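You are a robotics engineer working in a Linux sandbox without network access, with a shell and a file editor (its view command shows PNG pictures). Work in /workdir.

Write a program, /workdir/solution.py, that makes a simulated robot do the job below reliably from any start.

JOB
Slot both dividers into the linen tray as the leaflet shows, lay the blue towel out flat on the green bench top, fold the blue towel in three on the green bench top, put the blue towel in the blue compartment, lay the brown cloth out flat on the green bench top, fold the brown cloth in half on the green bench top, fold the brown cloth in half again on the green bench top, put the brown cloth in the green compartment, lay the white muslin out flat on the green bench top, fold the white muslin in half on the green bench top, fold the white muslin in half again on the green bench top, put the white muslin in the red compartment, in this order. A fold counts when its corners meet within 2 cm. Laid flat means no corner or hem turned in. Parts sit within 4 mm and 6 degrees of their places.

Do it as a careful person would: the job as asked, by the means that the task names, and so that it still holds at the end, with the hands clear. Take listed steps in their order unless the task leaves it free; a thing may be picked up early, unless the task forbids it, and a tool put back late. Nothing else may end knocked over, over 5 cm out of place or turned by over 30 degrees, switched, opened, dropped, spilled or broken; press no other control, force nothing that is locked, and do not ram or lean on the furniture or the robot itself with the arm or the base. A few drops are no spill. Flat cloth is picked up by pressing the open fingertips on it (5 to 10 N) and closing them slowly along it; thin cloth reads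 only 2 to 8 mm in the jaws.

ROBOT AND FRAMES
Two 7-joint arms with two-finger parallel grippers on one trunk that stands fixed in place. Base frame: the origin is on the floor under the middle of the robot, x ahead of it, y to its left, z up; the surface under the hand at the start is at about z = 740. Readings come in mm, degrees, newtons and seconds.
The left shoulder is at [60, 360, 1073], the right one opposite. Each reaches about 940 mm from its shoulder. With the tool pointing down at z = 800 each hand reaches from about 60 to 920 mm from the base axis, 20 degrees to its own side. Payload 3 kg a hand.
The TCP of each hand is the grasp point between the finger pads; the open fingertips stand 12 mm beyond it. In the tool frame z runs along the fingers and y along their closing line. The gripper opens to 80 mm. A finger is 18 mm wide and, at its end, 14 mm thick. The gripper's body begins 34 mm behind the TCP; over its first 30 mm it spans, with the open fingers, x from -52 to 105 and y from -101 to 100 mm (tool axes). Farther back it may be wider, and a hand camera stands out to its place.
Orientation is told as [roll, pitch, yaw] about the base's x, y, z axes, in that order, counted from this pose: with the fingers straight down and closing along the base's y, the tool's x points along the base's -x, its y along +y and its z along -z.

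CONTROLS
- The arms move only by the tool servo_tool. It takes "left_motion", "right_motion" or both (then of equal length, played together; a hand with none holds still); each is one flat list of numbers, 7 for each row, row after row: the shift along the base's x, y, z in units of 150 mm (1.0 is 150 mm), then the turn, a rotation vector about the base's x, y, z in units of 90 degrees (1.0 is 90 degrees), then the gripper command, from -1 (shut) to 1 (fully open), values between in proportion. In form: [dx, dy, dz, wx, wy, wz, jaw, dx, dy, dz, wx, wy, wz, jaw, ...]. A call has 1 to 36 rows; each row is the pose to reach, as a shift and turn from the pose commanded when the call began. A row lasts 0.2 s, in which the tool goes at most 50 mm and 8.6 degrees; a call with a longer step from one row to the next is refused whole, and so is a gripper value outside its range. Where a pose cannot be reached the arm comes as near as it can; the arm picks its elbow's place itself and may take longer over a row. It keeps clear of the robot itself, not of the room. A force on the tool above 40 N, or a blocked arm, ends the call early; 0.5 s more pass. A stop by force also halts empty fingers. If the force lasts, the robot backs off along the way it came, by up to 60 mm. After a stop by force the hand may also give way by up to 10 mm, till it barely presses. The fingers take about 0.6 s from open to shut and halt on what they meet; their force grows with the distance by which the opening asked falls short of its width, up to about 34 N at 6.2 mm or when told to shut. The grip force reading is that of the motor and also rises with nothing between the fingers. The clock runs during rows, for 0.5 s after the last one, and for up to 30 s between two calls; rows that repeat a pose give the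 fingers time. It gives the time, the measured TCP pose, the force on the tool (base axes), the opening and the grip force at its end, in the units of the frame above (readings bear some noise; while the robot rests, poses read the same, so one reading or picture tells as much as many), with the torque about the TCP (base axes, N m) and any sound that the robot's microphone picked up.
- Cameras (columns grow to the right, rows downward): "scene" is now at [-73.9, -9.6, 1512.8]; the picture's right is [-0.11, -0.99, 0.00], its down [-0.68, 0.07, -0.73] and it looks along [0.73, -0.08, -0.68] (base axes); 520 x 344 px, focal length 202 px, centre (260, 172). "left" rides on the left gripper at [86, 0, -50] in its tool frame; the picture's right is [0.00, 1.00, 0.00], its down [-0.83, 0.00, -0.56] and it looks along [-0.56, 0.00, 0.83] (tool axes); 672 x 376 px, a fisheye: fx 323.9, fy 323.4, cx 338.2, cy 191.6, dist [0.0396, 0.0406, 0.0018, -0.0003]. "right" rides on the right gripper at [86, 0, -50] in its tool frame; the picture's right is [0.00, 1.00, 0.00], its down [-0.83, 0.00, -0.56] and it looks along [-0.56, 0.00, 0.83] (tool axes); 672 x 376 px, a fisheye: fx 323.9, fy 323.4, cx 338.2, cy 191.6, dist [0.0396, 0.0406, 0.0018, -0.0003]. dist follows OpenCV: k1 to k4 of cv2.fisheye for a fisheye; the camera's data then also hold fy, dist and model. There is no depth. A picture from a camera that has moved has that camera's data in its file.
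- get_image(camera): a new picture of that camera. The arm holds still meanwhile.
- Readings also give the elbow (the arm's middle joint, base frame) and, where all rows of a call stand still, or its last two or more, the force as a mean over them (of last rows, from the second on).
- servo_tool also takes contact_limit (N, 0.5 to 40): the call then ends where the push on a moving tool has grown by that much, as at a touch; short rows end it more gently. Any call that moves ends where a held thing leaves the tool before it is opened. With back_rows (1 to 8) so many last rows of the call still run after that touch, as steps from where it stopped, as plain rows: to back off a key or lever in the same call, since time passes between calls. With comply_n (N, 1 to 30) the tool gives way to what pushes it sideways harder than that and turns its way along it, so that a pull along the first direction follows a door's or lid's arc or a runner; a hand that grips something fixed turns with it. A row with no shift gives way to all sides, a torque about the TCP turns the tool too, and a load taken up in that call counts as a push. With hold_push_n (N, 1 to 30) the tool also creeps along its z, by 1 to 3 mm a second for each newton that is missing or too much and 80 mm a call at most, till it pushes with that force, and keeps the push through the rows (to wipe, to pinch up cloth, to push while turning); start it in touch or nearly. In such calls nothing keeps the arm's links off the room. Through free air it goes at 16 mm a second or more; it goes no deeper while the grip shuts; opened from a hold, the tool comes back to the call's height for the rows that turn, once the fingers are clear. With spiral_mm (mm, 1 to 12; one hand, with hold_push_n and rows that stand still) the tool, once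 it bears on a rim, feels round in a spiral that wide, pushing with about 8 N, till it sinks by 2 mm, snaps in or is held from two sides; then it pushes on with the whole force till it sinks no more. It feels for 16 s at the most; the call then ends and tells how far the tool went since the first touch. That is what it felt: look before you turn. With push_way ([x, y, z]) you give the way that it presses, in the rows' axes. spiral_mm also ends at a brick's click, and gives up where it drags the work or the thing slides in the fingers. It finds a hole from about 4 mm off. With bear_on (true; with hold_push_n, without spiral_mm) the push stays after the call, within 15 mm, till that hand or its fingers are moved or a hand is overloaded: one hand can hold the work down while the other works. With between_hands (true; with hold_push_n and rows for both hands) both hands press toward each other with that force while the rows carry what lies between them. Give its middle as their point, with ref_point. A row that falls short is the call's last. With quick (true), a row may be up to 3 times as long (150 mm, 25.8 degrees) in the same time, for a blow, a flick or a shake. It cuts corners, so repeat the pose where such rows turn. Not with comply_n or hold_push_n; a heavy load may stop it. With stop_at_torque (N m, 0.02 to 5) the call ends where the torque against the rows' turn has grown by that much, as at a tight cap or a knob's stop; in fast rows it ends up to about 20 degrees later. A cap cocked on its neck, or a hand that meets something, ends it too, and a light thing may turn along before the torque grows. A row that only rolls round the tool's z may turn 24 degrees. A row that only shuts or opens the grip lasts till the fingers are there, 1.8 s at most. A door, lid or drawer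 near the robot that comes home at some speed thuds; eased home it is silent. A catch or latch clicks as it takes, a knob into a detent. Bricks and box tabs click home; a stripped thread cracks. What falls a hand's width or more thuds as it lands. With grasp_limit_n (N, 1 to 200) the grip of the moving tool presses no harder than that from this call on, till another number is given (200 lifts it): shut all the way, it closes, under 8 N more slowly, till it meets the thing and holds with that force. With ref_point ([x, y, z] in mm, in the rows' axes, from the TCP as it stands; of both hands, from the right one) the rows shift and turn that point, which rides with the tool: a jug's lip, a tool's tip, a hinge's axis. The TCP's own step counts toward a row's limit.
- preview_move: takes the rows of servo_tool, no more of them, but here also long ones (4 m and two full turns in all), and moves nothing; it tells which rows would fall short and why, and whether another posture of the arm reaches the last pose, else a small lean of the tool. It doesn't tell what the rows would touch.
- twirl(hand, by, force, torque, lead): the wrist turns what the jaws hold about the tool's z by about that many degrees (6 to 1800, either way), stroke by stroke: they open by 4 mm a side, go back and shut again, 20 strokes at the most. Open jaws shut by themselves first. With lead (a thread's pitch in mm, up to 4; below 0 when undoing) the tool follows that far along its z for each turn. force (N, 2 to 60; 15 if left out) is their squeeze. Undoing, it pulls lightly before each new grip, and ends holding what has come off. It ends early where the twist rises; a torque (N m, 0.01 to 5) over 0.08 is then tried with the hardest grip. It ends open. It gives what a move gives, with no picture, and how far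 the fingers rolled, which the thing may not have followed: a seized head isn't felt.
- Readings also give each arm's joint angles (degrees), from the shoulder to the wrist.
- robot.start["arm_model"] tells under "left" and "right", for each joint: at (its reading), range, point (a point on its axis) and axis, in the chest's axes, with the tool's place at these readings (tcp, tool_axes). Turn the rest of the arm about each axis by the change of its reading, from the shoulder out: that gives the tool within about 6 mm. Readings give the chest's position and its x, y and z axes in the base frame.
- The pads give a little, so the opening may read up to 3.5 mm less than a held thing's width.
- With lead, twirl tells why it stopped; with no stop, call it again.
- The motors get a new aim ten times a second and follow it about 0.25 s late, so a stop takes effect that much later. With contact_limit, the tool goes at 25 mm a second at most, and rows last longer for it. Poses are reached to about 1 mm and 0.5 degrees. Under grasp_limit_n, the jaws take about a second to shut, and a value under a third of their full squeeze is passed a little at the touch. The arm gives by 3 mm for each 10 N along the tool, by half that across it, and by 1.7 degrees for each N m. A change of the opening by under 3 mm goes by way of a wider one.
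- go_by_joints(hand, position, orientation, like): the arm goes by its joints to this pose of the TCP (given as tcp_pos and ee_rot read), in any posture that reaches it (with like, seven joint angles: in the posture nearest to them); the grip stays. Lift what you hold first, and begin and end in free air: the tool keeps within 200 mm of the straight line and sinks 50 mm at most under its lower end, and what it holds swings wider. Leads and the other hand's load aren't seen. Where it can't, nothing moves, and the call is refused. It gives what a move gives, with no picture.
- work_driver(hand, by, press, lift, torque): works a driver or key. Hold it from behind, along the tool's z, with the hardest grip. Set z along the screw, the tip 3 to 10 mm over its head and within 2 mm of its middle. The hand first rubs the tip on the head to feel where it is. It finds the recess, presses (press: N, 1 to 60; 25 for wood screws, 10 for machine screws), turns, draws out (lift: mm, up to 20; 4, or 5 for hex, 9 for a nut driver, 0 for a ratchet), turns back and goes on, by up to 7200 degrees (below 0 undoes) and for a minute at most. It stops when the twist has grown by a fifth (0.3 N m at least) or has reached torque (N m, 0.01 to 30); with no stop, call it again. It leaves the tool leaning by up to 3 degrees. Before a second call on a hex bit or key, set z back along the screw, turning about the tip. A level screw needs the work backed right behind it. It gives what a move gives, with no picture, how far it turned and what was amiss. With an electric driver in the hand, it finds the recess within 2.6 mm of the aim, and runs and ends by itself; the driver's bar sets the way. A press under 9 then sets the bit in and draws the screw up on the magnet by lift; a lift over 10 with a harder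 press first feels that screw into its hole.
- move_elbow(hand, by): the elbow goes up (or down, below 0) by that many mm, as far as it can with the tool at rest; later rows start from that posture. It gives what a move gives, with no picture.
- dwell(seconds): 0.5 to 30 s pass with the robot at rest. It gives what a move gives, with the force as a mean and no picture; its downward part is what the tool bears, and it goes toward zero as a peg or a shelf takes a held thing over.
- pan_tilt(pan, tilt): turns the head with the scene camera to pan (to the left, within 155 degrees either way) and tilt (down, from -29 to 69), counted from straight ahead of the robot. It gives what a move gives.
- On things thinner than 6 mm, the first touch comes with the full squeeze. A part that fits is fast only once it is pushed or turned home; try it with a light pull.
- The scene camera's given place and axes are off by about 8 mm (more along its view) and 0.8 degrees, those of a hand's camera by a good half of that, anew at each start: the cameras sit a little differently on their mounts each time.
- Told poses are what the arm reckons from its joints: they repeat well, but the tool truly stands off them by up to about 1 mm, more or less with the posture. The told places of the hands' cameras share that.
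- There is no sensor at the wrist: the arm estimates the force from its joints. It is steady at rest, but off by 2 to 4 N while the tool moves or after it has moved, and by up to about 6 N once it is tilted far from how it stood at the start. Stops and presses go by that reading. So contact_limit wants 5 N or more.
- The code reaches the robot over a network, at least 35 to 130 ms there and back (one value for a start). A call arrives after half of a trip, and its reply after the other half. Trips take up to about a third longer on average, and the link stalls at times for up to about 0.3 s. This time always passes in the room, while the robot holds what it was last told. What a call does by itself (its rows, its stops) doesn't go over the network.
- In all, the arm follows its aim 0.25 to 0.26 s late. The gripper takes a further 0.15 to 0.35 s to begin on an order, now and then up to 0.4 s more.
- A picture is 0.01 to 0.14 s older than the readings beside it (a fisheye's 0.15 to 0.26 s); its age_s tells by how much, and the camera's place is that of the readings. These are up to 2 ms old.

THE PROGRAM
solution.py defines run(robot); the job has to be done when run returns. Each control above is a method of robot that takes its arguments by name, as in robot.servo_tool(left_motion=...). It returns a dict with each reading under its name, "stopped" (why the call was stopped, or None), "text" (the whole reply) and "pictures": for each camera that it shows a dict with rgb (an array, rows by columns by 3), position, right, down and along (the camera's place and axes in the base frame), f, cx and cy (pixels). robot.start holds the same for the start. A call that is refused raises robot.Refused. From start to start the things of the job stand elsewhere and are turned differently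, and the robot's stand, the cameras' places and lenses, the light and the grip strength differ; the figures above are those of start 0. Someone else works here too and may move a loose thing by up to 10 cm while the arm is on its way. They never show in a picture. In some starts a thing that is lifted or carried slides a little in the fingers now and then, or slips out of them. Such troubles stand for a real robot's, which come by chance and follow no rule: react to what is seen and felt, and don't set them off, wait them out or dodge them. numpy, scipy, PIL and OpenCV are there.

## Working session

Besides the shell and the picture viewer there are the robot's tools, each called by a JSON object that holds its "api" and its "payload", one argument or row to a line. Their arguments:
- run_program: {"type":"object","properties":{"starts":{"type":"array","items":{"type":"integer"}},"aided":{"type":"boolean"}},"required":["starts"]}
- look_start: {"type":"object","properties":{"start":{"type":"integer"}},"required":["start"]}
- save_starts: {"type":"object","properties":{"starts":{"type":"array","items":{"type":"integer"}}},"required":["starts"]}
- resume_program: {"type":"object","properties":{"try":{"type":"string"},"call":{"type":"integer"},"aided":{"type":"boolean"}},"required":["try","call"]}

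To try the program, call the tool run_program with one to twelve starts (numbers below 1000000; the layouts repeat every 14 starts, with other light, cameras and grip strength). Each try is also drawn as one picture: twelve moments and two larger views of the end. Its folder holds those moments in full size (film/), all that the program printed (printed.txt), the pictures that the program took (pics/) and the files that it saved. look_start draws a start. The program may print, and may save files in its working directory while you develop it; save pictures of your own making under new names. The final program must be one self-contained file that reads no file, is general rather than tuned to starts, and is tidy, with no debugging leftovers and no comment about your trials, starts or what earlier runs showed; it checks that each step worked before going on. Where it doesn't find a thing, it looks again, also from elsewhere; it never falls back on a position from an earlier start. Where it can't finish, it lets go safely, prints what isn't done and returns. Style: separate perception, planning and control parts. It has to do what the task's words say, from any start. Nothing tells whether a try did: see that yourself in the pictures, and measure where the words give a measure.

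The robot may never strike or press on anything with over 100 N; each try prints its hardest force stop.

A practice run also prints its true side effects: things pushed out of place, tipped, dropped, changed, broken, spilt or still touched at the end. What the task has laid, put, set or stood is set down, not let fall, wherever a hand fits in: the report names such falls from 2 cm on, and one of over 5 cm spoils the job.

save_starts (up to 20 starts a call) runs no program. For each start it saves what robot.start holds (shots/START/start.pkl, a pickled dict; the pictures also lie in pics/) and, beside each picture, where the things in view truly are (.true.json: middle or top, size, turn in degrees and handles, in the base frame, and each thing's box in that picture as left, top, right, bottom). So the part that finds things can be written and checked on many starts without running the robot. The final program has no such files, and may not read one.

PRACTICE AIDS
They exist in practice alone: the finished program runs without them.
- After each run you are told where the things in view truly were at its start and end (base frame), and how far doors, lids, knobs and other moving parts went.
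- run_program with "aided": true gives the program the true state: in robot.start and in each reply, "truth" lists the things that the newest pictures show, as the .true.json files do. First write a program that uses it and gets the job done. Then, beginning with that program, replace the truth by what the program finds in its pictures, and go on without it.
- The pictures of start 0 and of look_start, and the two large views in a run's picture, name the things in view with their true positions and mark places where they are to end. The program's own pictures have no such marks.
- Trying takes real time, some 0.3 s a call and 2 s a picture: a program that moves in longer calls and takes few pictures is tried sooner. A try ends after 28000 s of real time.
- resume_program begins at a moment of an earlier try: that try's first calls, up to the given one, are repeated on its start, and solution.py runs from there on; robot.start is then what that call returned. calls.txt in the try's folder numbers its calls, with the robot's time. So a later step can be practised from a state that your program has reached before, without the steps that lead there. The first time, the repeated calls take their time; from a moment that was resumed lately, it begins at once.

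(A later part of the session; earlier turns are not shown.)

```bash
cd /workdir/dev; cat p5b_cloth.py e_dev.py e_j.py e_k.py build.sh
```

```text
class ClothWork:
    """Lays one cloth out flat, folds it and puts it in its compartment."""

    def __init__(self, place, cloth):
        self.place, self.cloth = place, cloth
        self.arms, self.hands = place.arms, Handling(place.arms)
        self.middle_y = float(np.clip(place.tray.origin[1] + TRAY_HALF + 310, -70, 0))
        self.front_x = edge_x(place.bench, self.middle_y)
        self.outline = None

    def run(self):
        persist(self.try_once, 4, self.arms.let_go)

    def try_once(self):
        panel = self.lay_flat()
        for layers in self.cloth.folds:
            panel = panel.lengthwise(0.0) if np.ptp(panel.size) > 60 else panel.facing(FRONT)
            if layers == 3:
                panel = self.fold(panel, 0.655).rolled(2)
            panel = self.fold(panel, 1.0)
        self.stow(panel.lengthwise(0.0) if np.ptp(panel.size) > 60 else panel)

    def look(self):
        """Find the cloth's outline, from right above it if it lies off to one side."""
        place = self.place
        for aside in (0, 200, -150):
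            y = self.middle_y + aside
            for _ in range(2):
                views = place.eyes.views_from(overview_poses(y))
                self.outline = find_cloth(list(views.values()), self.cloth.colour, place.tray, place.bench)
                if self.outline is None or abs(self.outline.middle[1] - y) < 200:
                    break
                y = float(np.clip(self.outline.middle[1], -200, 250))
            if self.outline:
                q = Panel.fit(self.outline); log("LOOK", self.cloth.colour, "area %.2f" % self.share, q.middle, "yaw %.1f" % q.yaw, q.sides, "gaps", q.gaps, "wavy %.0f" % q.waviness, truth(self.cloth.name))  # DEV
                return self.outline
        raise GiveUp("it is not to be seen on the bench")

    @property
    def share(self):
        """How much of the cloth lies open."""
        return self.outline.area / np.prod(self.cloth.size)

    def shove(self, pivot, shift, turn=0.0, clear=6.0):
        """Slide the cloth and turn it about a point, and look at it again. Gives the turn made."""
        outline, shift, step = self.outline, np.array(shift), np.clip(turn, -95.0, 95.0)
        plans = [(twist_paths, shift, step)] if abs(turn) >= 20 and self.share > 0.55 else []
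        plans += [(shove_paths, shift, turn * (1.04 if abs(turn) > 20 else 1.0)), (shove_paths, shift, 0.0),
                  (shove_paths, np.array([-50.0, 0.0]), 0.0)]
        for plan, shift, turn in plans:
            paths = plan(outline, pivot, shift, turn)
            if paths:
                log("shove", shift, round(turn), {h: p[0].xy for h, p in paths.items()})  # DEV
                self.hands.shove(paths, clear)
                self.look()
                return turn
        raise Setback("it lies out of reach")

    def set_aside(self, x):
        """If the cloth lies in the work place, carry it to the bench's left end."""
        arms, outline = self.arms, self.look()
        if outline.rim[:, 1].min() > self.middle_y + 190:
            return
        spots = (outline.foothold(np.zeros(2)), outline.foothold(np.array([-0.7, 0.7])))
        pinch = best_pinch([o for xy in spots for o in pinch_options("left", xy, 0.0, 60.0, play=90)], 0.0)
        if pinch is None:
            raise GiveUp("it lies out of reach")
        self.hands.pinch({"left": pinch}, outline.middle, 14.0)
        goal = np.array([x, self.place.bench.origin[1] - 120])
        marks = ((pinch.xy, 260), (goal - [40, 0], 260), (goal, 45))
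        arms.go({"left": [arms.pose["left"].shifted(up=60)]
                 + [reaching("left", Pose(at_height(xy, BENCH_Z + up), opening=0.0)) for xy, up in marks]})
        self.hands.release(["left"], 60.0)
        if self.look().rim[:, 1].min() < self.middle_y + 150:
            raise Setback("it still lies in the work place")

    def lay_flat(self):
        """Work on the cloth till it lies flat, and give its panel."""
        self.look()
        shunned, shares, shoves = [], [], 0
        for step in range(30):
            outline, panel = self.outline, Panel.fit(self.outline)
            lack = np.array(self.cloth.size) - panel.lengthwise(0.0).size
            squarish = self.share > 0.86 and panel.gaps.max() < 13 + step / 5 and panel.waviness < 14 + step / 5
            try:
                if np.sum(outline.rim[:, 0] < self.front_x + BENCH_RIM + 6) > 25 and shoves < 3:
                    shoves += 1
                    self.shove(outline.middle, (min(90.0, BACK_LIMIT - outline.rim[:, 0].max()), 0.0))
                elif squarish and lack.max() < 15 + step / 3 and self.share > 0.935 - step / 1000:
                    log("FLAT", len(shares), truth(self.cloth.name))  # DEV
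                    return panel
                elif squarish and shoves < 2:
                    shoves += 1
                    way = heading(panel.lengthwise(0.0).yaw + 90 * np.argmax(lack))
                    self.shove(panel.middle, 35 * way * np.sign(way @ ([760, self.middle_y] - panel.middle)))
                else:
                    stuck = len(shares) >= 3 and max(shares[-2:] + [self.share]) < 0.55
                    move = self.choose_move(shunned, stuck, shoves < 3)
                    if isinstance(move, float):
                        shoves = 3
                        self.shove(outline.middle, [700, self.middle_y] - outline.middle, move, 12.0)
                        continue
                    shares = [] if isinstance(move, Drag) else shares + [self.share]
                    shunned += [tip.xy for tip in ([move.tip] if isinstance(move, Drag) else move.tips.values())]
                    self.drag(move) if isinstance(move, Drag) else self.spread(move)
                    shunned, shoves = [], 0
                    self.look()
            except Setback as setback:
                log("SETBACK", setback)  # DEV
                self.arms.let_go()
                self.look()
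        raise GiveUp("it does not come flat")

    def choose_move(self, shunned, stuck, may_turn):
        """The best move that the arms can make; a drag fetches a far cloth and loosens a stuck one."""
        outline = self.outline
        far = dist(outline.middle, (700, self.middle_y)) > 230
        moves = spreading_moves(outline, self.cloth, shunned, self.front_x + BENCH_RIM + 7)
        if (far or stuck) and self.share < 0.6:
            moves.sort(key=lambda move: not isinstance(move[1], Drag))
        log("tips", [(t.xy.astype(int).tolist(), round(t.angle), round(100 * t.chance), label(self.cloth, t)) for t in outline.tips() if t.angle < 145])  # DEV
        for worth, move in moves:
            if isinstance(move, HemGrip):
                over = {hand: pose.shifted(up=120) for hand, pose in move.pinches.items()}
                lift = lifting_path(move.pinches, self.hanging_span(move))
                if not self.arms.can_follow(together([over, move.pinches] + lift[1::2])):
                    continue
            if may_turn or not isinstance(move, float):
                log("ACT", round(worth, 2), ("turn", round(move)) if isinstance(move, float) else ("drag", label(self.cloth, move.tip)) if isinstance(move, Drag) else ("pair", [label(self.cloth, t) for t in move.tips.values()], move.side))  # DEV
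                return move
        return 60.0

    def hanging_span(self, grip):
        gap = Span.of(grip.pinches).gap
        return level_span((670, self.middle_y), self.cloth.size[0] + 20, 90.0, max(gap - 12, 135.0))

    def spread(self, grip):
        """Hang the cloth up by two tips, pull it taut, and lay it down toward the robot.

        A cloth that hangs by one hem is drawn out over the bench's edge, where that hem falls open.
        """
        arms, (length, width) = self.arms, self.cloth.size
        self.hands.pinch(grip.pinches, self.outline.middle)
        span = self.hanging_span(grip)
        arms.go(together(lifting_path(dict(arms.pose), span)), settle=1)
        gap = self.hands.stretch(span, np.hypot(length, width))
        hem = min((length, width), key=lambda side: abs(gap + 42 - side))
        by_hem = abs(gap + 42 - hem) < 24
        drop = (length + width - hem if by_hem else width) - 45
        end = self.front_x + (-30 if by_hem and self.share > 0.5 and IRON else 60)
        log("taut", round(gap), by_hem, round(end), [arms.width(h) for h in HANDS], truth(self.cloth.name))  # DEV
        ends = level_span((end, self.middle_y), 30, 90.0, gap).upright()
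        arms.go(together(laying_path(ends, np.array([-1.0, 0.0]), drop)), (35.0, 8.0))
        self.hands.release(HANDS, 40.0, (-15.0, 0.0))

    def drag(self, move):
        """Hang the cloth up by one tip, and draw it out across the work place."""
        arms, hand = self.arms, move.hand
        self.hands.pinch({hand: move.pinch}, self.outline.middle)
        drop, way = np.hypot(*self.cloth.size) - 55, np.array([0.0, SIDE[hand]])
        end = np.array([690.0, self.middle_y - 20]) + way * (drop / 2 - 10)
        yaw = jaw_yaw(hand, end, 0.0, arms.pose[hand].yaw)
        lay = together(laying_path({hand: Pose(at_height(end, BENCH_Z + 30), yaw, opening=0.0)}, way, drop, 0.0))
        raised = reaching(hand, arms.pose[hand].but(lean=(0.0, 0.0)).at_z(BENCH_Z + 0.7 * drop))
        arms.go({hand: [arms.pose[hand].shifted(up=45), raised, lay[hand][0]]}, settle=2)
        arms.go({hand: lay[hand][1:]}, (35.0, 8.0))
        self.hands.release([hand], 40.0, 15 * way)

    def move_panel(self, panel, shift, turn):
        """Slide and turn the flat cloth, and give it as it then lies."""
        turned = self.shove(panel.middle, shift, turn)
        seen = Panel.fit(self.outline).facing(panel.yaw + turned)
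        in_view = seen.corners[:, 0].min() > self.front_x + BENCH_RIM + 6
        return seen if in_view else seen.completed(panel)

    def bring_to_edge(self, panel):
        """Slide and turn the cloth till its front hem lies along the bench's edge; gives its panel."""
        bench = self.place.bench
        for _ in range(6):
            turn = wrap(bench.yaw - panel.yaw)
            off = panel.corners[:2, 0] - self.front_x
            shift = np.array([self.front_x + 3 + panel.size[0] / 2, max(self.middle_y, -35.0)]) - panel.middle
            log("edge", off, "turn %.1f" % turn, shift)  # DEV
            if off.min() > -10 and off.max() < 18 and abs(turn) < 5 and abs(shift[1]) < 45:
                return panel
            if abs(turn) > 20:
                shift[0] = max(shift[0], 690 - panel.middle[0])
            panel = self.move_panel(panel, shift, turn)
        raise Setback("its hem does not come to the bench's edge")

    def clamp(self, panel, places, layers, toe=0.0):
        """Take the front hem between the fingers at these shares of its length; gives the panel."""
        for _ in range(2):
            panel = self.bring_to_edge(panel)
            left, right = panel.corners[:2]
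            if self.hands.clamp({hand: clamp_path(hand, self.place.bench, left + share * (right - left),
                                                  BENCH_Z + 2 * layers, toe) for hand, share in places.items()}):
                scene(self.place, self.cloth.name, "clamped")  # DEV
                return panel
            self.look()
            panel = Panel.fit(self.outline).facing(panel.yaw).completed(panel)
        raise Setback("the fingers missed its hem")

    def fold(self, panel, share, layers):
        """Carry the front hem over to this share of the cloth's depth, and give the folded cloth."""
        arms, (inset, toe) = self.arms, (17.0, 0.0) if panel.size[1] > 200 else (14.0, TOE)
        panel = self.clamp(panel, {"left": inset / panel.size[1], "right": 1 - inset / panel.size[1]}, layers, toe)
        depth, width = panel.size
        hem = {hand: arms.pose[hand].xy - [PULL, 0.0] for hand in HANDS}
        arms.go({hand: [hem_pose(hand, at_height(xy, BENCH_Z + 8), CLAMP_PITCH + 10, toe)]
                 for hand, xy in hem.items()}, SLOW)
        scene(self.place, self.cloth.name, "pulled")  # DEV
        arms.go({hand: raising_path(hand, xy, share * depth, toe) for hand, xy in hem.items()}, (25.0, 8.0), 1)
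        front = (hem["left"] + hem["right"]) / 2
        expected = front + [depth + FINGERTIP - BITE, 0.0]
        back = find_back_edge([self.place.eyes.view(hand) for hand in HANDS], self.cloth.colour, expected, width)
        log("back", expected, back, truth(self.cloth.name))  # DEV
        back = expected if back is None else back
        goal = back + (1 - share) * (front - back)
        arms.go({hand: lowering_path(hand, goal + [0.0, xy[1] - front[1]], toe) for hand, xy in hem.items()},
                (20.0, 8.0))
        peek(arms, HANDS, "over")  # DEV
        self.hands.release(HANDS, 44.0)
        folded = Panel.fit(self.look()).facing(panel.yaw)
        wanted = panel.size * [1 - share / 2, 1.0]
        log("FOLDED", share, "off", folded.size - wanted, foldgap(self.cloth))  # DEV
        if np.abs(folded.size - wanted).max() > 22 or folded.gaps.max() > 22:
            raise Setback("the fold is not neat")
        return folded

    def stow(self, panel, layers):
        """Hang the folded cloth up by its front, and lay it in its compartment."""
        place, arms = self.place, self.arms
        panel = self.clamp(panel, {"right": 0.5}, layers)
        lift, carry, lay = stowing_paths(arms.pose["right"].xy, panel.size[0], place.tray, self.cloth)
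        arms.go({"right": lift}, (25.0, 8.0))
        arms.go({"right": carry}, (36.0, 8.0), settle=3)
        scene(self.place, self.cloth.name, "hanging")  # DEV
        arms.go({"right": lay}, GENTLE)
        peek(arms, ["right"], "laid")  # DEV
        self.hands.release(["right"], 22.0, (-3.0, 0.0))
        place.look_at_tray(pose_above(place.tray.world((0, self.cloth.place[1] * 0.6)), 300, DIVIDERS[0]))
        log("STOWED", truth(self.cloth.name), place.tray.world(self.cloth.place), foldgap(self.cloth))  # DEV
LAYOUT=[(500.5,125.8),(649.6,164.5),(479.3,75.6),(406.3,58.1),(554.2,154.3),(605.7,121.4),(549.4,37.2),(477.4,80.9),(623.3,107.9),(582.6,138.3),(481.6,61.6),(532.2,137.7),(480.0,70.7),(406.4,56.1)]
def layout(robot): return int(np.argmin([dist(robot.start['left_tcp_pos'][:2],q) for q in LAYOUT]))
X,Y=np.eye(2)
def scene(p,name,tag=''):
    p.eyes.robot.get_image(camera='scene'); log(tag,truth(name))
def feasible(p,paths):
    a=p.arms; rows=a._rows(paths,(400,60),0)
    r=a.robot.preview_move(**{h+'_motion':a._motion(h,rows[:,i]) for i,h in enumerate(paths)})
    ok='fall short' not in r['text']
    if not ok: log('preview',r['text'][:240].replace('\n',' '))
    return ok
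def label(cloth,tip):
    K=truth(cloth.name,'own_corners'); d=np.linalg.norm(K[:,:2]-tip.xy,axis=1); i=int(np.argmin(d))
    return i if d[i]<14 and K[i][2]<765 else None
def cams(p,name,tag,hands=HANDS):
    for h in hands: p.eyes.view(h)
    scene(p,name,tag)
LIMIT=10; FEED=(1.4,1.); TOE=14.; PULL=60.; SHORT=28.; ENDZ=40.; RECLINE=28.; PEEK=True
def peek(arms,hands,tag):
    log(tag,{h:(arms.width(h),arms.squeeze(h),arms.pose[h].position,np.array(arms.readings[h+'_ft_force'])) for h in hands})
    if PEEK: arms.robot.get_image(camera=list(hands)[-1])
def foldgap(cloth):
    K=truth(cloth.name,'own_corners')
    return None if K is None else [round(dist(K[i],K[j])) for i,j in ((0,1),(2,3),(1,2),(3,0),(0,2),(1,3))]
IRON=True; FRONT=180.0
def heap_to_tray(p,cloth):
    w=ClothWork(p,cloth); a=p.arms; o=w.look(); h='right'
    g=best_pinch(pinch_options(h,o.middle,0,60,play=90),0); w.hands.pinch({h:g},o.middle,14); t=p.tray.world(cloth.place)
    a.go({h:[a.pose[h].shifted(up=60)]+[reaching(h,Pose(at_height(xy,z),opening=0.)) for xy,z in ((g.xy,1100),(t-[40,0],1100),(t,820))]}); w.hands.release([h],60)
def attempt(f,*a):
    try: f(*a); return True
    except (GiveUp,Setback) as e: log('GIVEUP',e)
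    except Exception: log('BUG',traceback.format_exc())
class TimeUp(BaseException): pass
def cap(limit):
    look=ClothWork.look
    def capped(self):
        if _S['t']>limit: raise TimeUp()
        return look(self)
    ClothWork.look=capped
def main(robot):
    global IRON,FRONT
    n=layout(robot); IRON=n%2==0; FRONT=180.0 if n%4<2 else 0.0; log('LAYOUT',n,IRON,FRONT); cap(470)
    p=Workplace(robot); p.survey(); p.arms.travel({'left':waiting_pose('left')})
    for d in DIVIDERS: attempt(DividerWork(p,d).run)
    try:
        if n<6: attempt(ClothWork(p,CLOTHS[1]).set_aside,885.); order=CLOTHS
        else: attempt(heap_to_tray,p,CLOTHS[0]); order=CLOTHS[1:]
        if n>=9: attempt(ClothWork(p,CLOTHS[1]).set_aside,885.); order=order[::-1]
        for c in order:
            if not attempt(ClothWork(p,c).run): break
    except TimeUp: log('TIMEUP')
def main(robot):
    p,run=resumed(robot); cloth=CLOTHS[0]; w=ClothWork(p,cloth)
    panel=Panel.fit(w.look()).lengthwise(0.0)
    panel=w.fold(panel,0.655,1)
    panel=w.fold(panel,1.0,2)
    w.stow(panel.lengthwise(0.0),3)
#!/bin/bash
# build.sh EXPERIMENT.py  -> development build;  build.sh final -> clean file
cd /workdir/dev
if [ "$1" = final ]; then cat p[0-9]*.py | grep -v '# DEV$' > ../solution.py
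else (cat p[0-9]*.py | sed 's/^def run(robot)/def main(robot)/'; cat harness.py; cat "$@" </dev/null) > ../solution.py; fi
python3 -m py_compile ../solution.py && wc -l ../solution.py
```

```bash
cd /workdir/dev; cat harness.py mkds.py t_tip.py seq.py lg.sh pk.sh; cat p2b_tray.py; ls /workdir/ds; nproc; free -g
```

```text
import builtins, time as _time, traceback
_log = open('log.txt', 'w'); _T = {}; _S = dict(n=0, t=0.0, w=_time.time())
np.set_printoptions(precision=1, suppress=True, linewidth=220)
def log(*a):
    builtins.print(f"[{_S['n']:3d} {_S['t']:5.0f}s w{_time.time()-_S['w']:5.0f}]", *a, file=_log); _log.flush()
def truth(name, key=None):
    t = _T.get(name)
    if t is None: return None
    if key: return np.array(t[key])
    if 'own_corners' in t: return (np.array(t['own_corners']).astype(int).tolist(), t.get('lies_open'), t.get('top_z'))
    return {k: t[k] for k in ('centre', 'yaw', 'tilt') if k in t}
class Spy:
    def __init__(s, r): s._r = r; s.start = r.start; s.Refused = r.Refused; s._t(r.start)
    def _t(s, r):
        tr = r.get('truth')
        if tr is not None:
            for t in (tr['things'] if isinstance(tr, dict) else tr): _T[t['name']] = t
    def __getattr__(s, name):
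        f = getattr(s._r, name)
        def g(**k):
            try: r = f(**k)
            except s.Refused as e:
                log('REFUSED', name, e); raise
            _S['n'] += 1; s._t(r)
            if name == 'get_image':
                if _T: builtins.print(_S['n'], k['camera'], __import__('json').dumps({n: t for n, t in _T.items() if 'own_corners' in t or 'divider' in n}), file=_tl); _tl.flush()
            elif 't' in r:
                _S['t'] = r['t']
                hs = [h for h in HANDS if h + '_motion' in k]
                builtins.print(f"   . {_S['n']:3d} {r['t']:6.1f}", name if name != 'servo_tool' else len(k[hs[0] + '_motion']) // 7, {a: b for a, b in k.items() if 'motion' not in a} or '',
                    *[f"{h[0]}{np.array(r[h+'_tcp_pos'])}{np.array(r[h+'_ee_rot']).round()} F{np.array(r[h+'_ft_force']).round()} w{r[h+'_grip_width']} g{r[h+'_finger_force']:.0f}" for h in hs], ('STOP ' + r['stopped'][:110]) if r['stopped'] else '', file=_log); _log.flush()
            return r
        return g
_tl = open('truth.txt', 'w')
def run(robot):
    try: main(Spy(robot))
    except Exception:
        log(traceback.format_exc()); builtins.print(traceback.format_exc()[-600:])
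    log('END')
# mkds.py RUNGLOB... : tips with labels -> ds/RUN.pkl
__name__='x'
import sys,os,glob,pickle
from multiprocessing import get_context
exec(open('/workdir/dev/t_seg.py').read())
def one(run):
    out=f'/workdir/ds/{os.path.basename(run)}.pkl'
    if not os.path.exists(run+'/cal.pkl') or not os.path.exists(run+'/truth.txt'): return 0
    tray,bench,cams,es=load_run(run); R=[]; last={}
    for a,b in overview_pairs(es):
        V=None
        for c in CLOTHS:
            t=b['truth'].get(c.name)
            if not t: continue
            K=np.array(t['own_corners'])
            if c.name in last and np.abs(last[c.name]-K).max()<6: continue
            if K[:,1].mean()<tray.origin[1]+190 or K[:,2].min()<730: continue
            last[c.name]=K; V=V or [view_of(e,cams) for e in (a,b)]
            o=find_cloth(V,c.colour,tray,bench)
            if o is None or abs(o.area/np.prod(c.size)-t['lies_open'])>0.1: continue
            R.append(dict(run=os.path.basename(run),call=b['call'],colour=c.colour,K=K,open=t['lies_open'],area=o.area/np.prod(c.size),middle=o.middle,tips=[dict(vars(x)) for x in o.tips()],files=(a['file'],b['file'])))
    pickle.dump(R,open(out,'wb')); return len(R)
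os.makedirs('/workdir/ds',exist_ok=True)
runs=sorted(r for g in sys.argv[1:] for r in glob.glob('/workdir/runs/'+g))
import os
pids=[]
for k in range(4):
    pid=os.fork()
    if pid==0:
        cv2.setNumThreads(1)
        for r in runs[k::4]: print(os.path.basename(r),one(r),end='; ',flush=True)
        os._exit(0)
    pids.append(pid)
for p in pids: os.waitpid(p,0)
import pickle,glob,numpy as np,sys
from scipy.optimize import minimize
R=[r for f in sorted(glob.glob('/workdir/ds/*.pkl')) for r in pickle.load(open(f,'rb'))]
def lab(r,t):
    d=np.linalg.norm(r['K'][:,:2]-t['xy'],axis=1); i=d.argmin(); return i if d[i]<14 else None
def feats(r,t):
    a=t['angle']; return [1,abs(a-88)/30,max(a-110,0)/30,max(60-a,0)/30,min(t['bluntness'],6)/2,np.log(min(t['runs'])/30),np.log(max(t['runs'])/30),np.log(t['mottle']+0.02)+2.5,np.log(t['parallax']+1),np.linalg.norm(t['xy']-r['middle'])/np.sqrt(r['area']*(123e3 if r['colour']=='blue' else 76.7e3))*4-3]
N='1 |a-88| a>110 a<60 blunt runmin runmax mottle parallax radius'.split()
D=[(r,t) for r in R if r['open']<0.88 for t in r['tips'] if t['angle']<145]
X=np.array([feats(*d) for d in D]); y=np.array([lab(*d) is not None for d in D],float)
def fit(X,y): return minimize(lambda w:np.logaddexp(0,-(2*y-1)*(X@w)).sum()+0.3*w[1:]@w[1:],np.zeros(X.shape[1])).x
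if __name__=='__main__':
    print(len(R),len(D),y.mean()); w=fit(X,y); print(dict(zip(N,w.round(2))))
    g=np.array([int(r['run'].split('start')[1])%4 for r,t in D]); p=np.zeros(len(y))
    for k in range(4): p[g==k]=1/(1+np.exp(-X[g==k]@fit(X[g!=k],y[g!=k])))
    print('logloss',-np.mean(y*np.log(p)+(1-y)*np.log(1-p)))
    for lo,hi in ((0,.05),(.05,.15),(.15,.3),(.3,.5),(.5,.7),(.7,.85),(.85,1)): m=(p>=lo)&(p<hi); print(lo,hi,m.sum(),y[m].mean().round(2))
    for lo,hi in ((0,.42),(.42,.6),(.6,.88)):
        S=[r for r in R if lo<=r['open']<hi]; vis=[len({lab(r,t) for t in r['tips'] if t['angle']<145}-{None}) for r in S]
        top=[]; 
        for r in S:
            I=[i for i,d in enumerate(D) if d[0] is r]; I.sort(key=lambda i:-p[i]); top.append([y[i] for i in I[:2]]+[0]*(2-len(I[:2])))
        print(lo,hi,len(S),'visible corners',np.bincount(vis,minlength=5),'top1,top2',np.mean(top,0).round(2))
# seq.py out colour|auto half scale run... : one row per run, the overview pictures
__name__='x'
exec(open('/workdir/dev/t_seg.py').read())
out,half,sc=sys.argv[1],float(sys.argv[2]),float(sys.argv[3]); rows=[]
import re
for spec in sys.argv[4:]:
    run,_,sl=spec.partition(':'); run='runs/'+run
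    tray,bench,cams,es=load_run(run); r=[]
    L={int(m.group(1)):m.group(2) for m in re.finditer(r'^\[ *(\d+) [^\]]*\] (?:LOOK|FOLD\d) (\w+)',open(run+'/log.txt').read(),re.M)}
    P=[(a,b) for a,b in overview_pairs(es) if b['call'] in L]
    if sl: P=eval('P['+sl.replace('~',':')+']')
    for a,b in P:
        c=[c for c in CLOTHS if c.colour==L[b['call']]][0]; V=[view_of(e,cams) for e in (a,b)]; o=find_cloth(V,c.colour,tray,bench)
        im=draw(o,V[0] if o.middle[1]>0 else V[1],b['truth'].get(c.name),half,sc,tips=[t for t in o.tips() if t.angle<140]); cv2.putText(im,f"{run[-8:]} {b['call']}",(2,10),0,0.35,(0,0,0),1); r.append(im)
    rows.append(np.hstack(r))
W=max(r.shape[1] for r in rows); save(out,np.vstack([np.pad(r,((0,2),(0,W-r.shape[1]),(0,0))) for r in rows]))
#!/bin/bash
# lg.sh rundir [width] : log lines without call lines
grep -v '^ ' $1/log.txt | sed -e 's/Frame(origin=array(//g; s/np.float64//g; s/array//g; s/\(\.[0-9][0-9]\)[0-9]*/\1/g' | cut -c1-${2:-170}
#!/bin/bash
# pk.sh RUN cols scale numbers... -> v/m.png
r=/workdir/runs/$1/pics; c=$2; s=$3; shift 3; f=""
for n in "$@"; do f="$f $(ls $r/$(printf %03d $n)_*.png)"; done
rm -f /workdir/v/m.png; python3 /workdir/dev/mont.py /workdir/v/m.png $c $s $f


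# The tray's frame: x runs from the red compartment to the green one, the blue one lies at -y.
PATCHES = {"red patch": (-PATCH_FAR, -PATCH_NEAR, PATCH_NEAR, PATCH_FAR),
           "green patch": (PATCH_NEAR, PATCH_FAR, PATCH_NEAR, PATCH_FAR),
           "blue patch": (-PATCH_FAR, PATCH_FAR, -PATCH_FAR, -PATCH_NEAR)}


def spot_tray(view):
    """The tray's rough frame from two neighbouring floor patches, or None."""
    grid = Grid(400, 1200, -1000, 700, 4.0)
    points = grid.points(TRAY_FLOOR_Z)
    middles = {}
    for name, (x0, x1, y0, y1) in PATCHES.items():
        least = 0.4 * (x1 - x0) * (y1 - y0) / grid.step ** 2
        parts = blobs(opened(view.coloured(points, name, 0.2), 3), least)
        middles[name] = [grid.xy[part].mean(axis=0) for part in parts]
    for other, direction in (("green patch", 0.0), ("blue patch", -63.4)):
        apart = COMPARTMENT_MIDDLE * (2.0 if other == "green patch" else np.sqrt(5.0))
        for red, middle in itertools.product(middles["red patch"], middles[other]):
            if abs(dist(red, middle) - apart) < 30:
                turned = Frame(red, bearing(middle - red) - direction)
                return Frame(turned.world([COMPARTMENT_MIDDLE, -COMPARTMENT_MIDDLE]), turned.yaw)
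    return None


def match_tray(view, tray, search):
    eye = tray.local(view.position)
    wall_share = (TRAY_RIM_Z - TRAY_FLOOR_Z) / (view.position[2] - TRAY_FLOOR_Z)
    matches = []
    for name, box in PATCHES.items():
        local, normals = along_edges(box_edges(*box), 9.0)
        beyond = local + 2.0 * normals
        clear = np.abs(beyond + wall_share * (eye - beyond)).max(axis=1) < TRAY_INNER_HALF
        matches.append(EdgeMatch(view, tray, TRAY_FLOOR_Z, local[clear], normals[clear],
                                 name, "wood", search))
    return matches


def spot_bench(view):
    """The frame at the near left corner of the green top, x pointing away; or None."""
    grid = Grid(350, 950, -500, 900, 3.0)
    parts = blobs(opened(view.coloured(grid.points(BENCH_Z), "bench", 0.085), 3), 4000)
    if not parts:
        return None
    green = grid.xy[parts[0]]

    def corner(yaw):
        turned = Frame(np.zeros(2), yaw)
        local = turned.local(green)
        near, left = np.percentile(local[:, 0], 0.2), np.percentile(local[:, 1], 99.9)
        return np.sum(local[:, 0] < near + 15), Frame(turned.world([near, left]), yaw)

    return max(map(corner, np.arange(-20, 20.1, 0.5)), key=lambda c: c[0])[1]


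def match_bench(view, bench, search):
    local, normals = along_edges([((0, 0), (0, -1100)), ((550, 0), (0, 0))], 12.0)
    near = np.linalg.norm(bench.world(local) - view.position[:2], axis=1) < 550
    return [EdgeMatch(view, bench, BENCH_Z, local[near], normals[near], "bench", "wood", search)]


def calibrate(views, cameras, tray, bench):
    """Fit the cameras' mounts, the tray and the bench to the edges in many views.

    The mounts are written into `cameras`. Also gives the median error in pixels.
    """
    mount_spread = np.tile(Camera.MOUNT_SPREAD, len(cameras))

    def unpack(p):
        for camera, mount in zip(cameras, np.split(p[6:], len(cameras))):
            camera.mount = mount
        return Frame(p[0:2], p[2]), Frame(p[3:5], p[5])

    def errors(p):
        tray, bench = unpack(p)
        return np.concatenate([m.errors(tray) for m in on_tray]
                              + [m.errors(bench) for m in on_bench] + [0.3 * p[6:] / mount_spread])

    p = np.concatenate([tray.origin, [tray.yaw], bench.origin, [bench.yaw]]
                       + [camera.mount for camera in cameras])
    for search in (20.0, 8.0, 3.0):
        tray, bench = unpack(p)
        on_tray = [m for view in views for m in match_tray(view, tray, search)]
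        on_bench = [m for view in views for m in match_bench(view, bench, search)]
        p = robust_fit(errors, p, search / 8)
    return (*unpack(p), float(np.median(np.abs(errors(p)))))


def fit_frame(frame, match, least):
    """Refine a frame by the edges that `match(frame, search)` finds; None if too few agree."""
    for search in (14.0, 14.0, 6.0, 2.5):
        matches, start = match(frame, search), np.append(frame.origin, frame.yaw)

        def errors(p):
            return np.concatenate([m.errors(Frame(p[:2], p[2])) for m in matches]
                                  + [0.2 * (p - start)])

        p = robust_fit(errors, start, search / 6)
        frame = Frame(p[:2], p[2])
    return frame if np.sum(np.abs(errors(p)) < 1.2) >= least else None


def find_tray(view):
    rough = spot_tray(view)
    return rough and fit_frame(rough, lambda frame, search: match_tray(view, frame, search), 60)


def spot_divider(views, divider, tray, bench):
    """The rough frame of a divider that stands on the bench, x along it; or None."""
    grid = Grid(500, 1100, -900, 600, 3.0)
    points = grid.points(BENCH_Z + DIVIDER_HEIGHT / 2)
    on_bench = bench.local(grid.xy)
    wood = (on_bench[..., 0] > 4) & (on_bench[..., 1] < -4) & (on_bench[..., 1] > 4 - BENCH_WIDTH)
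    seen = np.zeros_like(wood)
    for view in views:
        shown = view.sample(points)[1]
        for z in (BENCH_Z, TRAY_RIM_Z):
            shown &= np.abs(tray.local(view.slid_to(points, z))).max(axis=-1) > TRAY_HALF + 4
        wood &= view.coloured(points, "wood", 0.25) | ~shown
        seen |= shown
    wood &= seen
    half, best = divider.length / 2, (0.6, None)
    offsets = Grid.around((0, 0), 3 * (half // 3 + 14) + 1.5, 3.0).xy + 1.5
    for yaw in np.arange(-90, 90, 2.0):
        along, across = np.abs(np.moveaxis(Frame(np.zeros(2), yaw).local(offsets), -1, 0))
        core = (along < half) & (across < 3.5)
        flanks = (along < half) & (np.abs(across - 27) < 4)
        ends = (np.abs(along - half - 26) < 10) & (across < 5)
        kernel = core / core.sum() - flanks / flanks.sum() - ends / ends.sum()
        score = cv2.filter2D(wood.astype(np.float32), -1, kernel, borderType=cv2.BORDER_CONSTANT)
        if score.max() > best[0]:
            best = score.max(), Frame(grid.xy[score > score.max() - 0.005].mean(axis=0), yaw)
    return best[1]


def match_divider(view, divider, frame, search):
    """Match the outline of a standing divider: of each face the lower edge if it is in sight."""
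    half, thin = divider.length / 2, DIVIDER_THICKNESS / 2
    eye, matches = frame.local(view.position), []
    for edge in box_edges(-half, half, -thin, thin):
        is_end = dist(*edge) <= DIVIDER_THICKNESS
        local, normals = along_edges([edge], 1.0 if is_end else 6.0)
        keep = np.abs(local[:, 1]) < 3 if is_end else np.abs(local[:, 0]) > 16
        z = BENCH_Z if (eye - local[0]) @ normals[0] > 0 else BENCH_Z + DIVIDER_HEIGHT
        matches.append(EdgeMatch(view, frame, z, local[keep], normals[keep], "wood", "bench", search))
    return matches


def find_divider(view, divider, tray, bench):
    """The exact frame of a standing divider, from a view from above it; or None."""
    rough = spot_divider([view], divider, tray, bench)
    frame = rough and fit_frame(rough, lambda f, search: match_divider(view, divider, f, search),
                                divider.length / 8)
    if frame and any(len(end.local) >= 3 for end in match_divider(view, divider, frame, 2.5)[1::2]):
        return frame
    return None


def sits_in_slots(view, divider, tray):
    """Whether the divider's top edge stands where it should, seen from the red compartment's side."""
    frame = Frame(tray.world(divider.place), tray.yaw + divider.turn)
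    beyond = "green patch" if divider.turn else "blue patch"
    for side in (-1, 1):
        local = np.stack([side * np.linspace(0.15, 0.33, 10) * divider.length,
                          np.full(10, -DIVIDER_THICKNESS / 2)], axis=1)
        match = EdgeMatch(view, frame, TRAY_FLOOR_Z + DIVIDER_HEIGHT, local,
                          np.tile([0.0, -1.0], (10, 1)), "wood", beyond, 7.0)
        if len(match.local) < 6:
            return False
    return True
011_start10.pkl
011_start2.pkl
011_start4.pkl
011_start9.pkl
012_start0.pkl
012_start1.pkl
012_start10.pkl
012_start11.pkl
012_start2.pkl
012_start3.pkl
012_start4.pkl
012_start5.pkl
012_start6.pkl
012_start7.pkl
012_start8.pkl
012_start9.pkl
015_start0.pkl
015_start1.pkl
015_start10.pkl
015_start11.pkl
015_start2.pkl
015_start3.pkl
015_start4.pkl
015_start5.pkl
015_start6.pkl
015_start7.pkl
015_start8.pkl
015_start9.pkl
2
               total        used        free      shared  buff/cache   available
Mem:               3           0           3           0           0           3
Swap:              0           0           0
```

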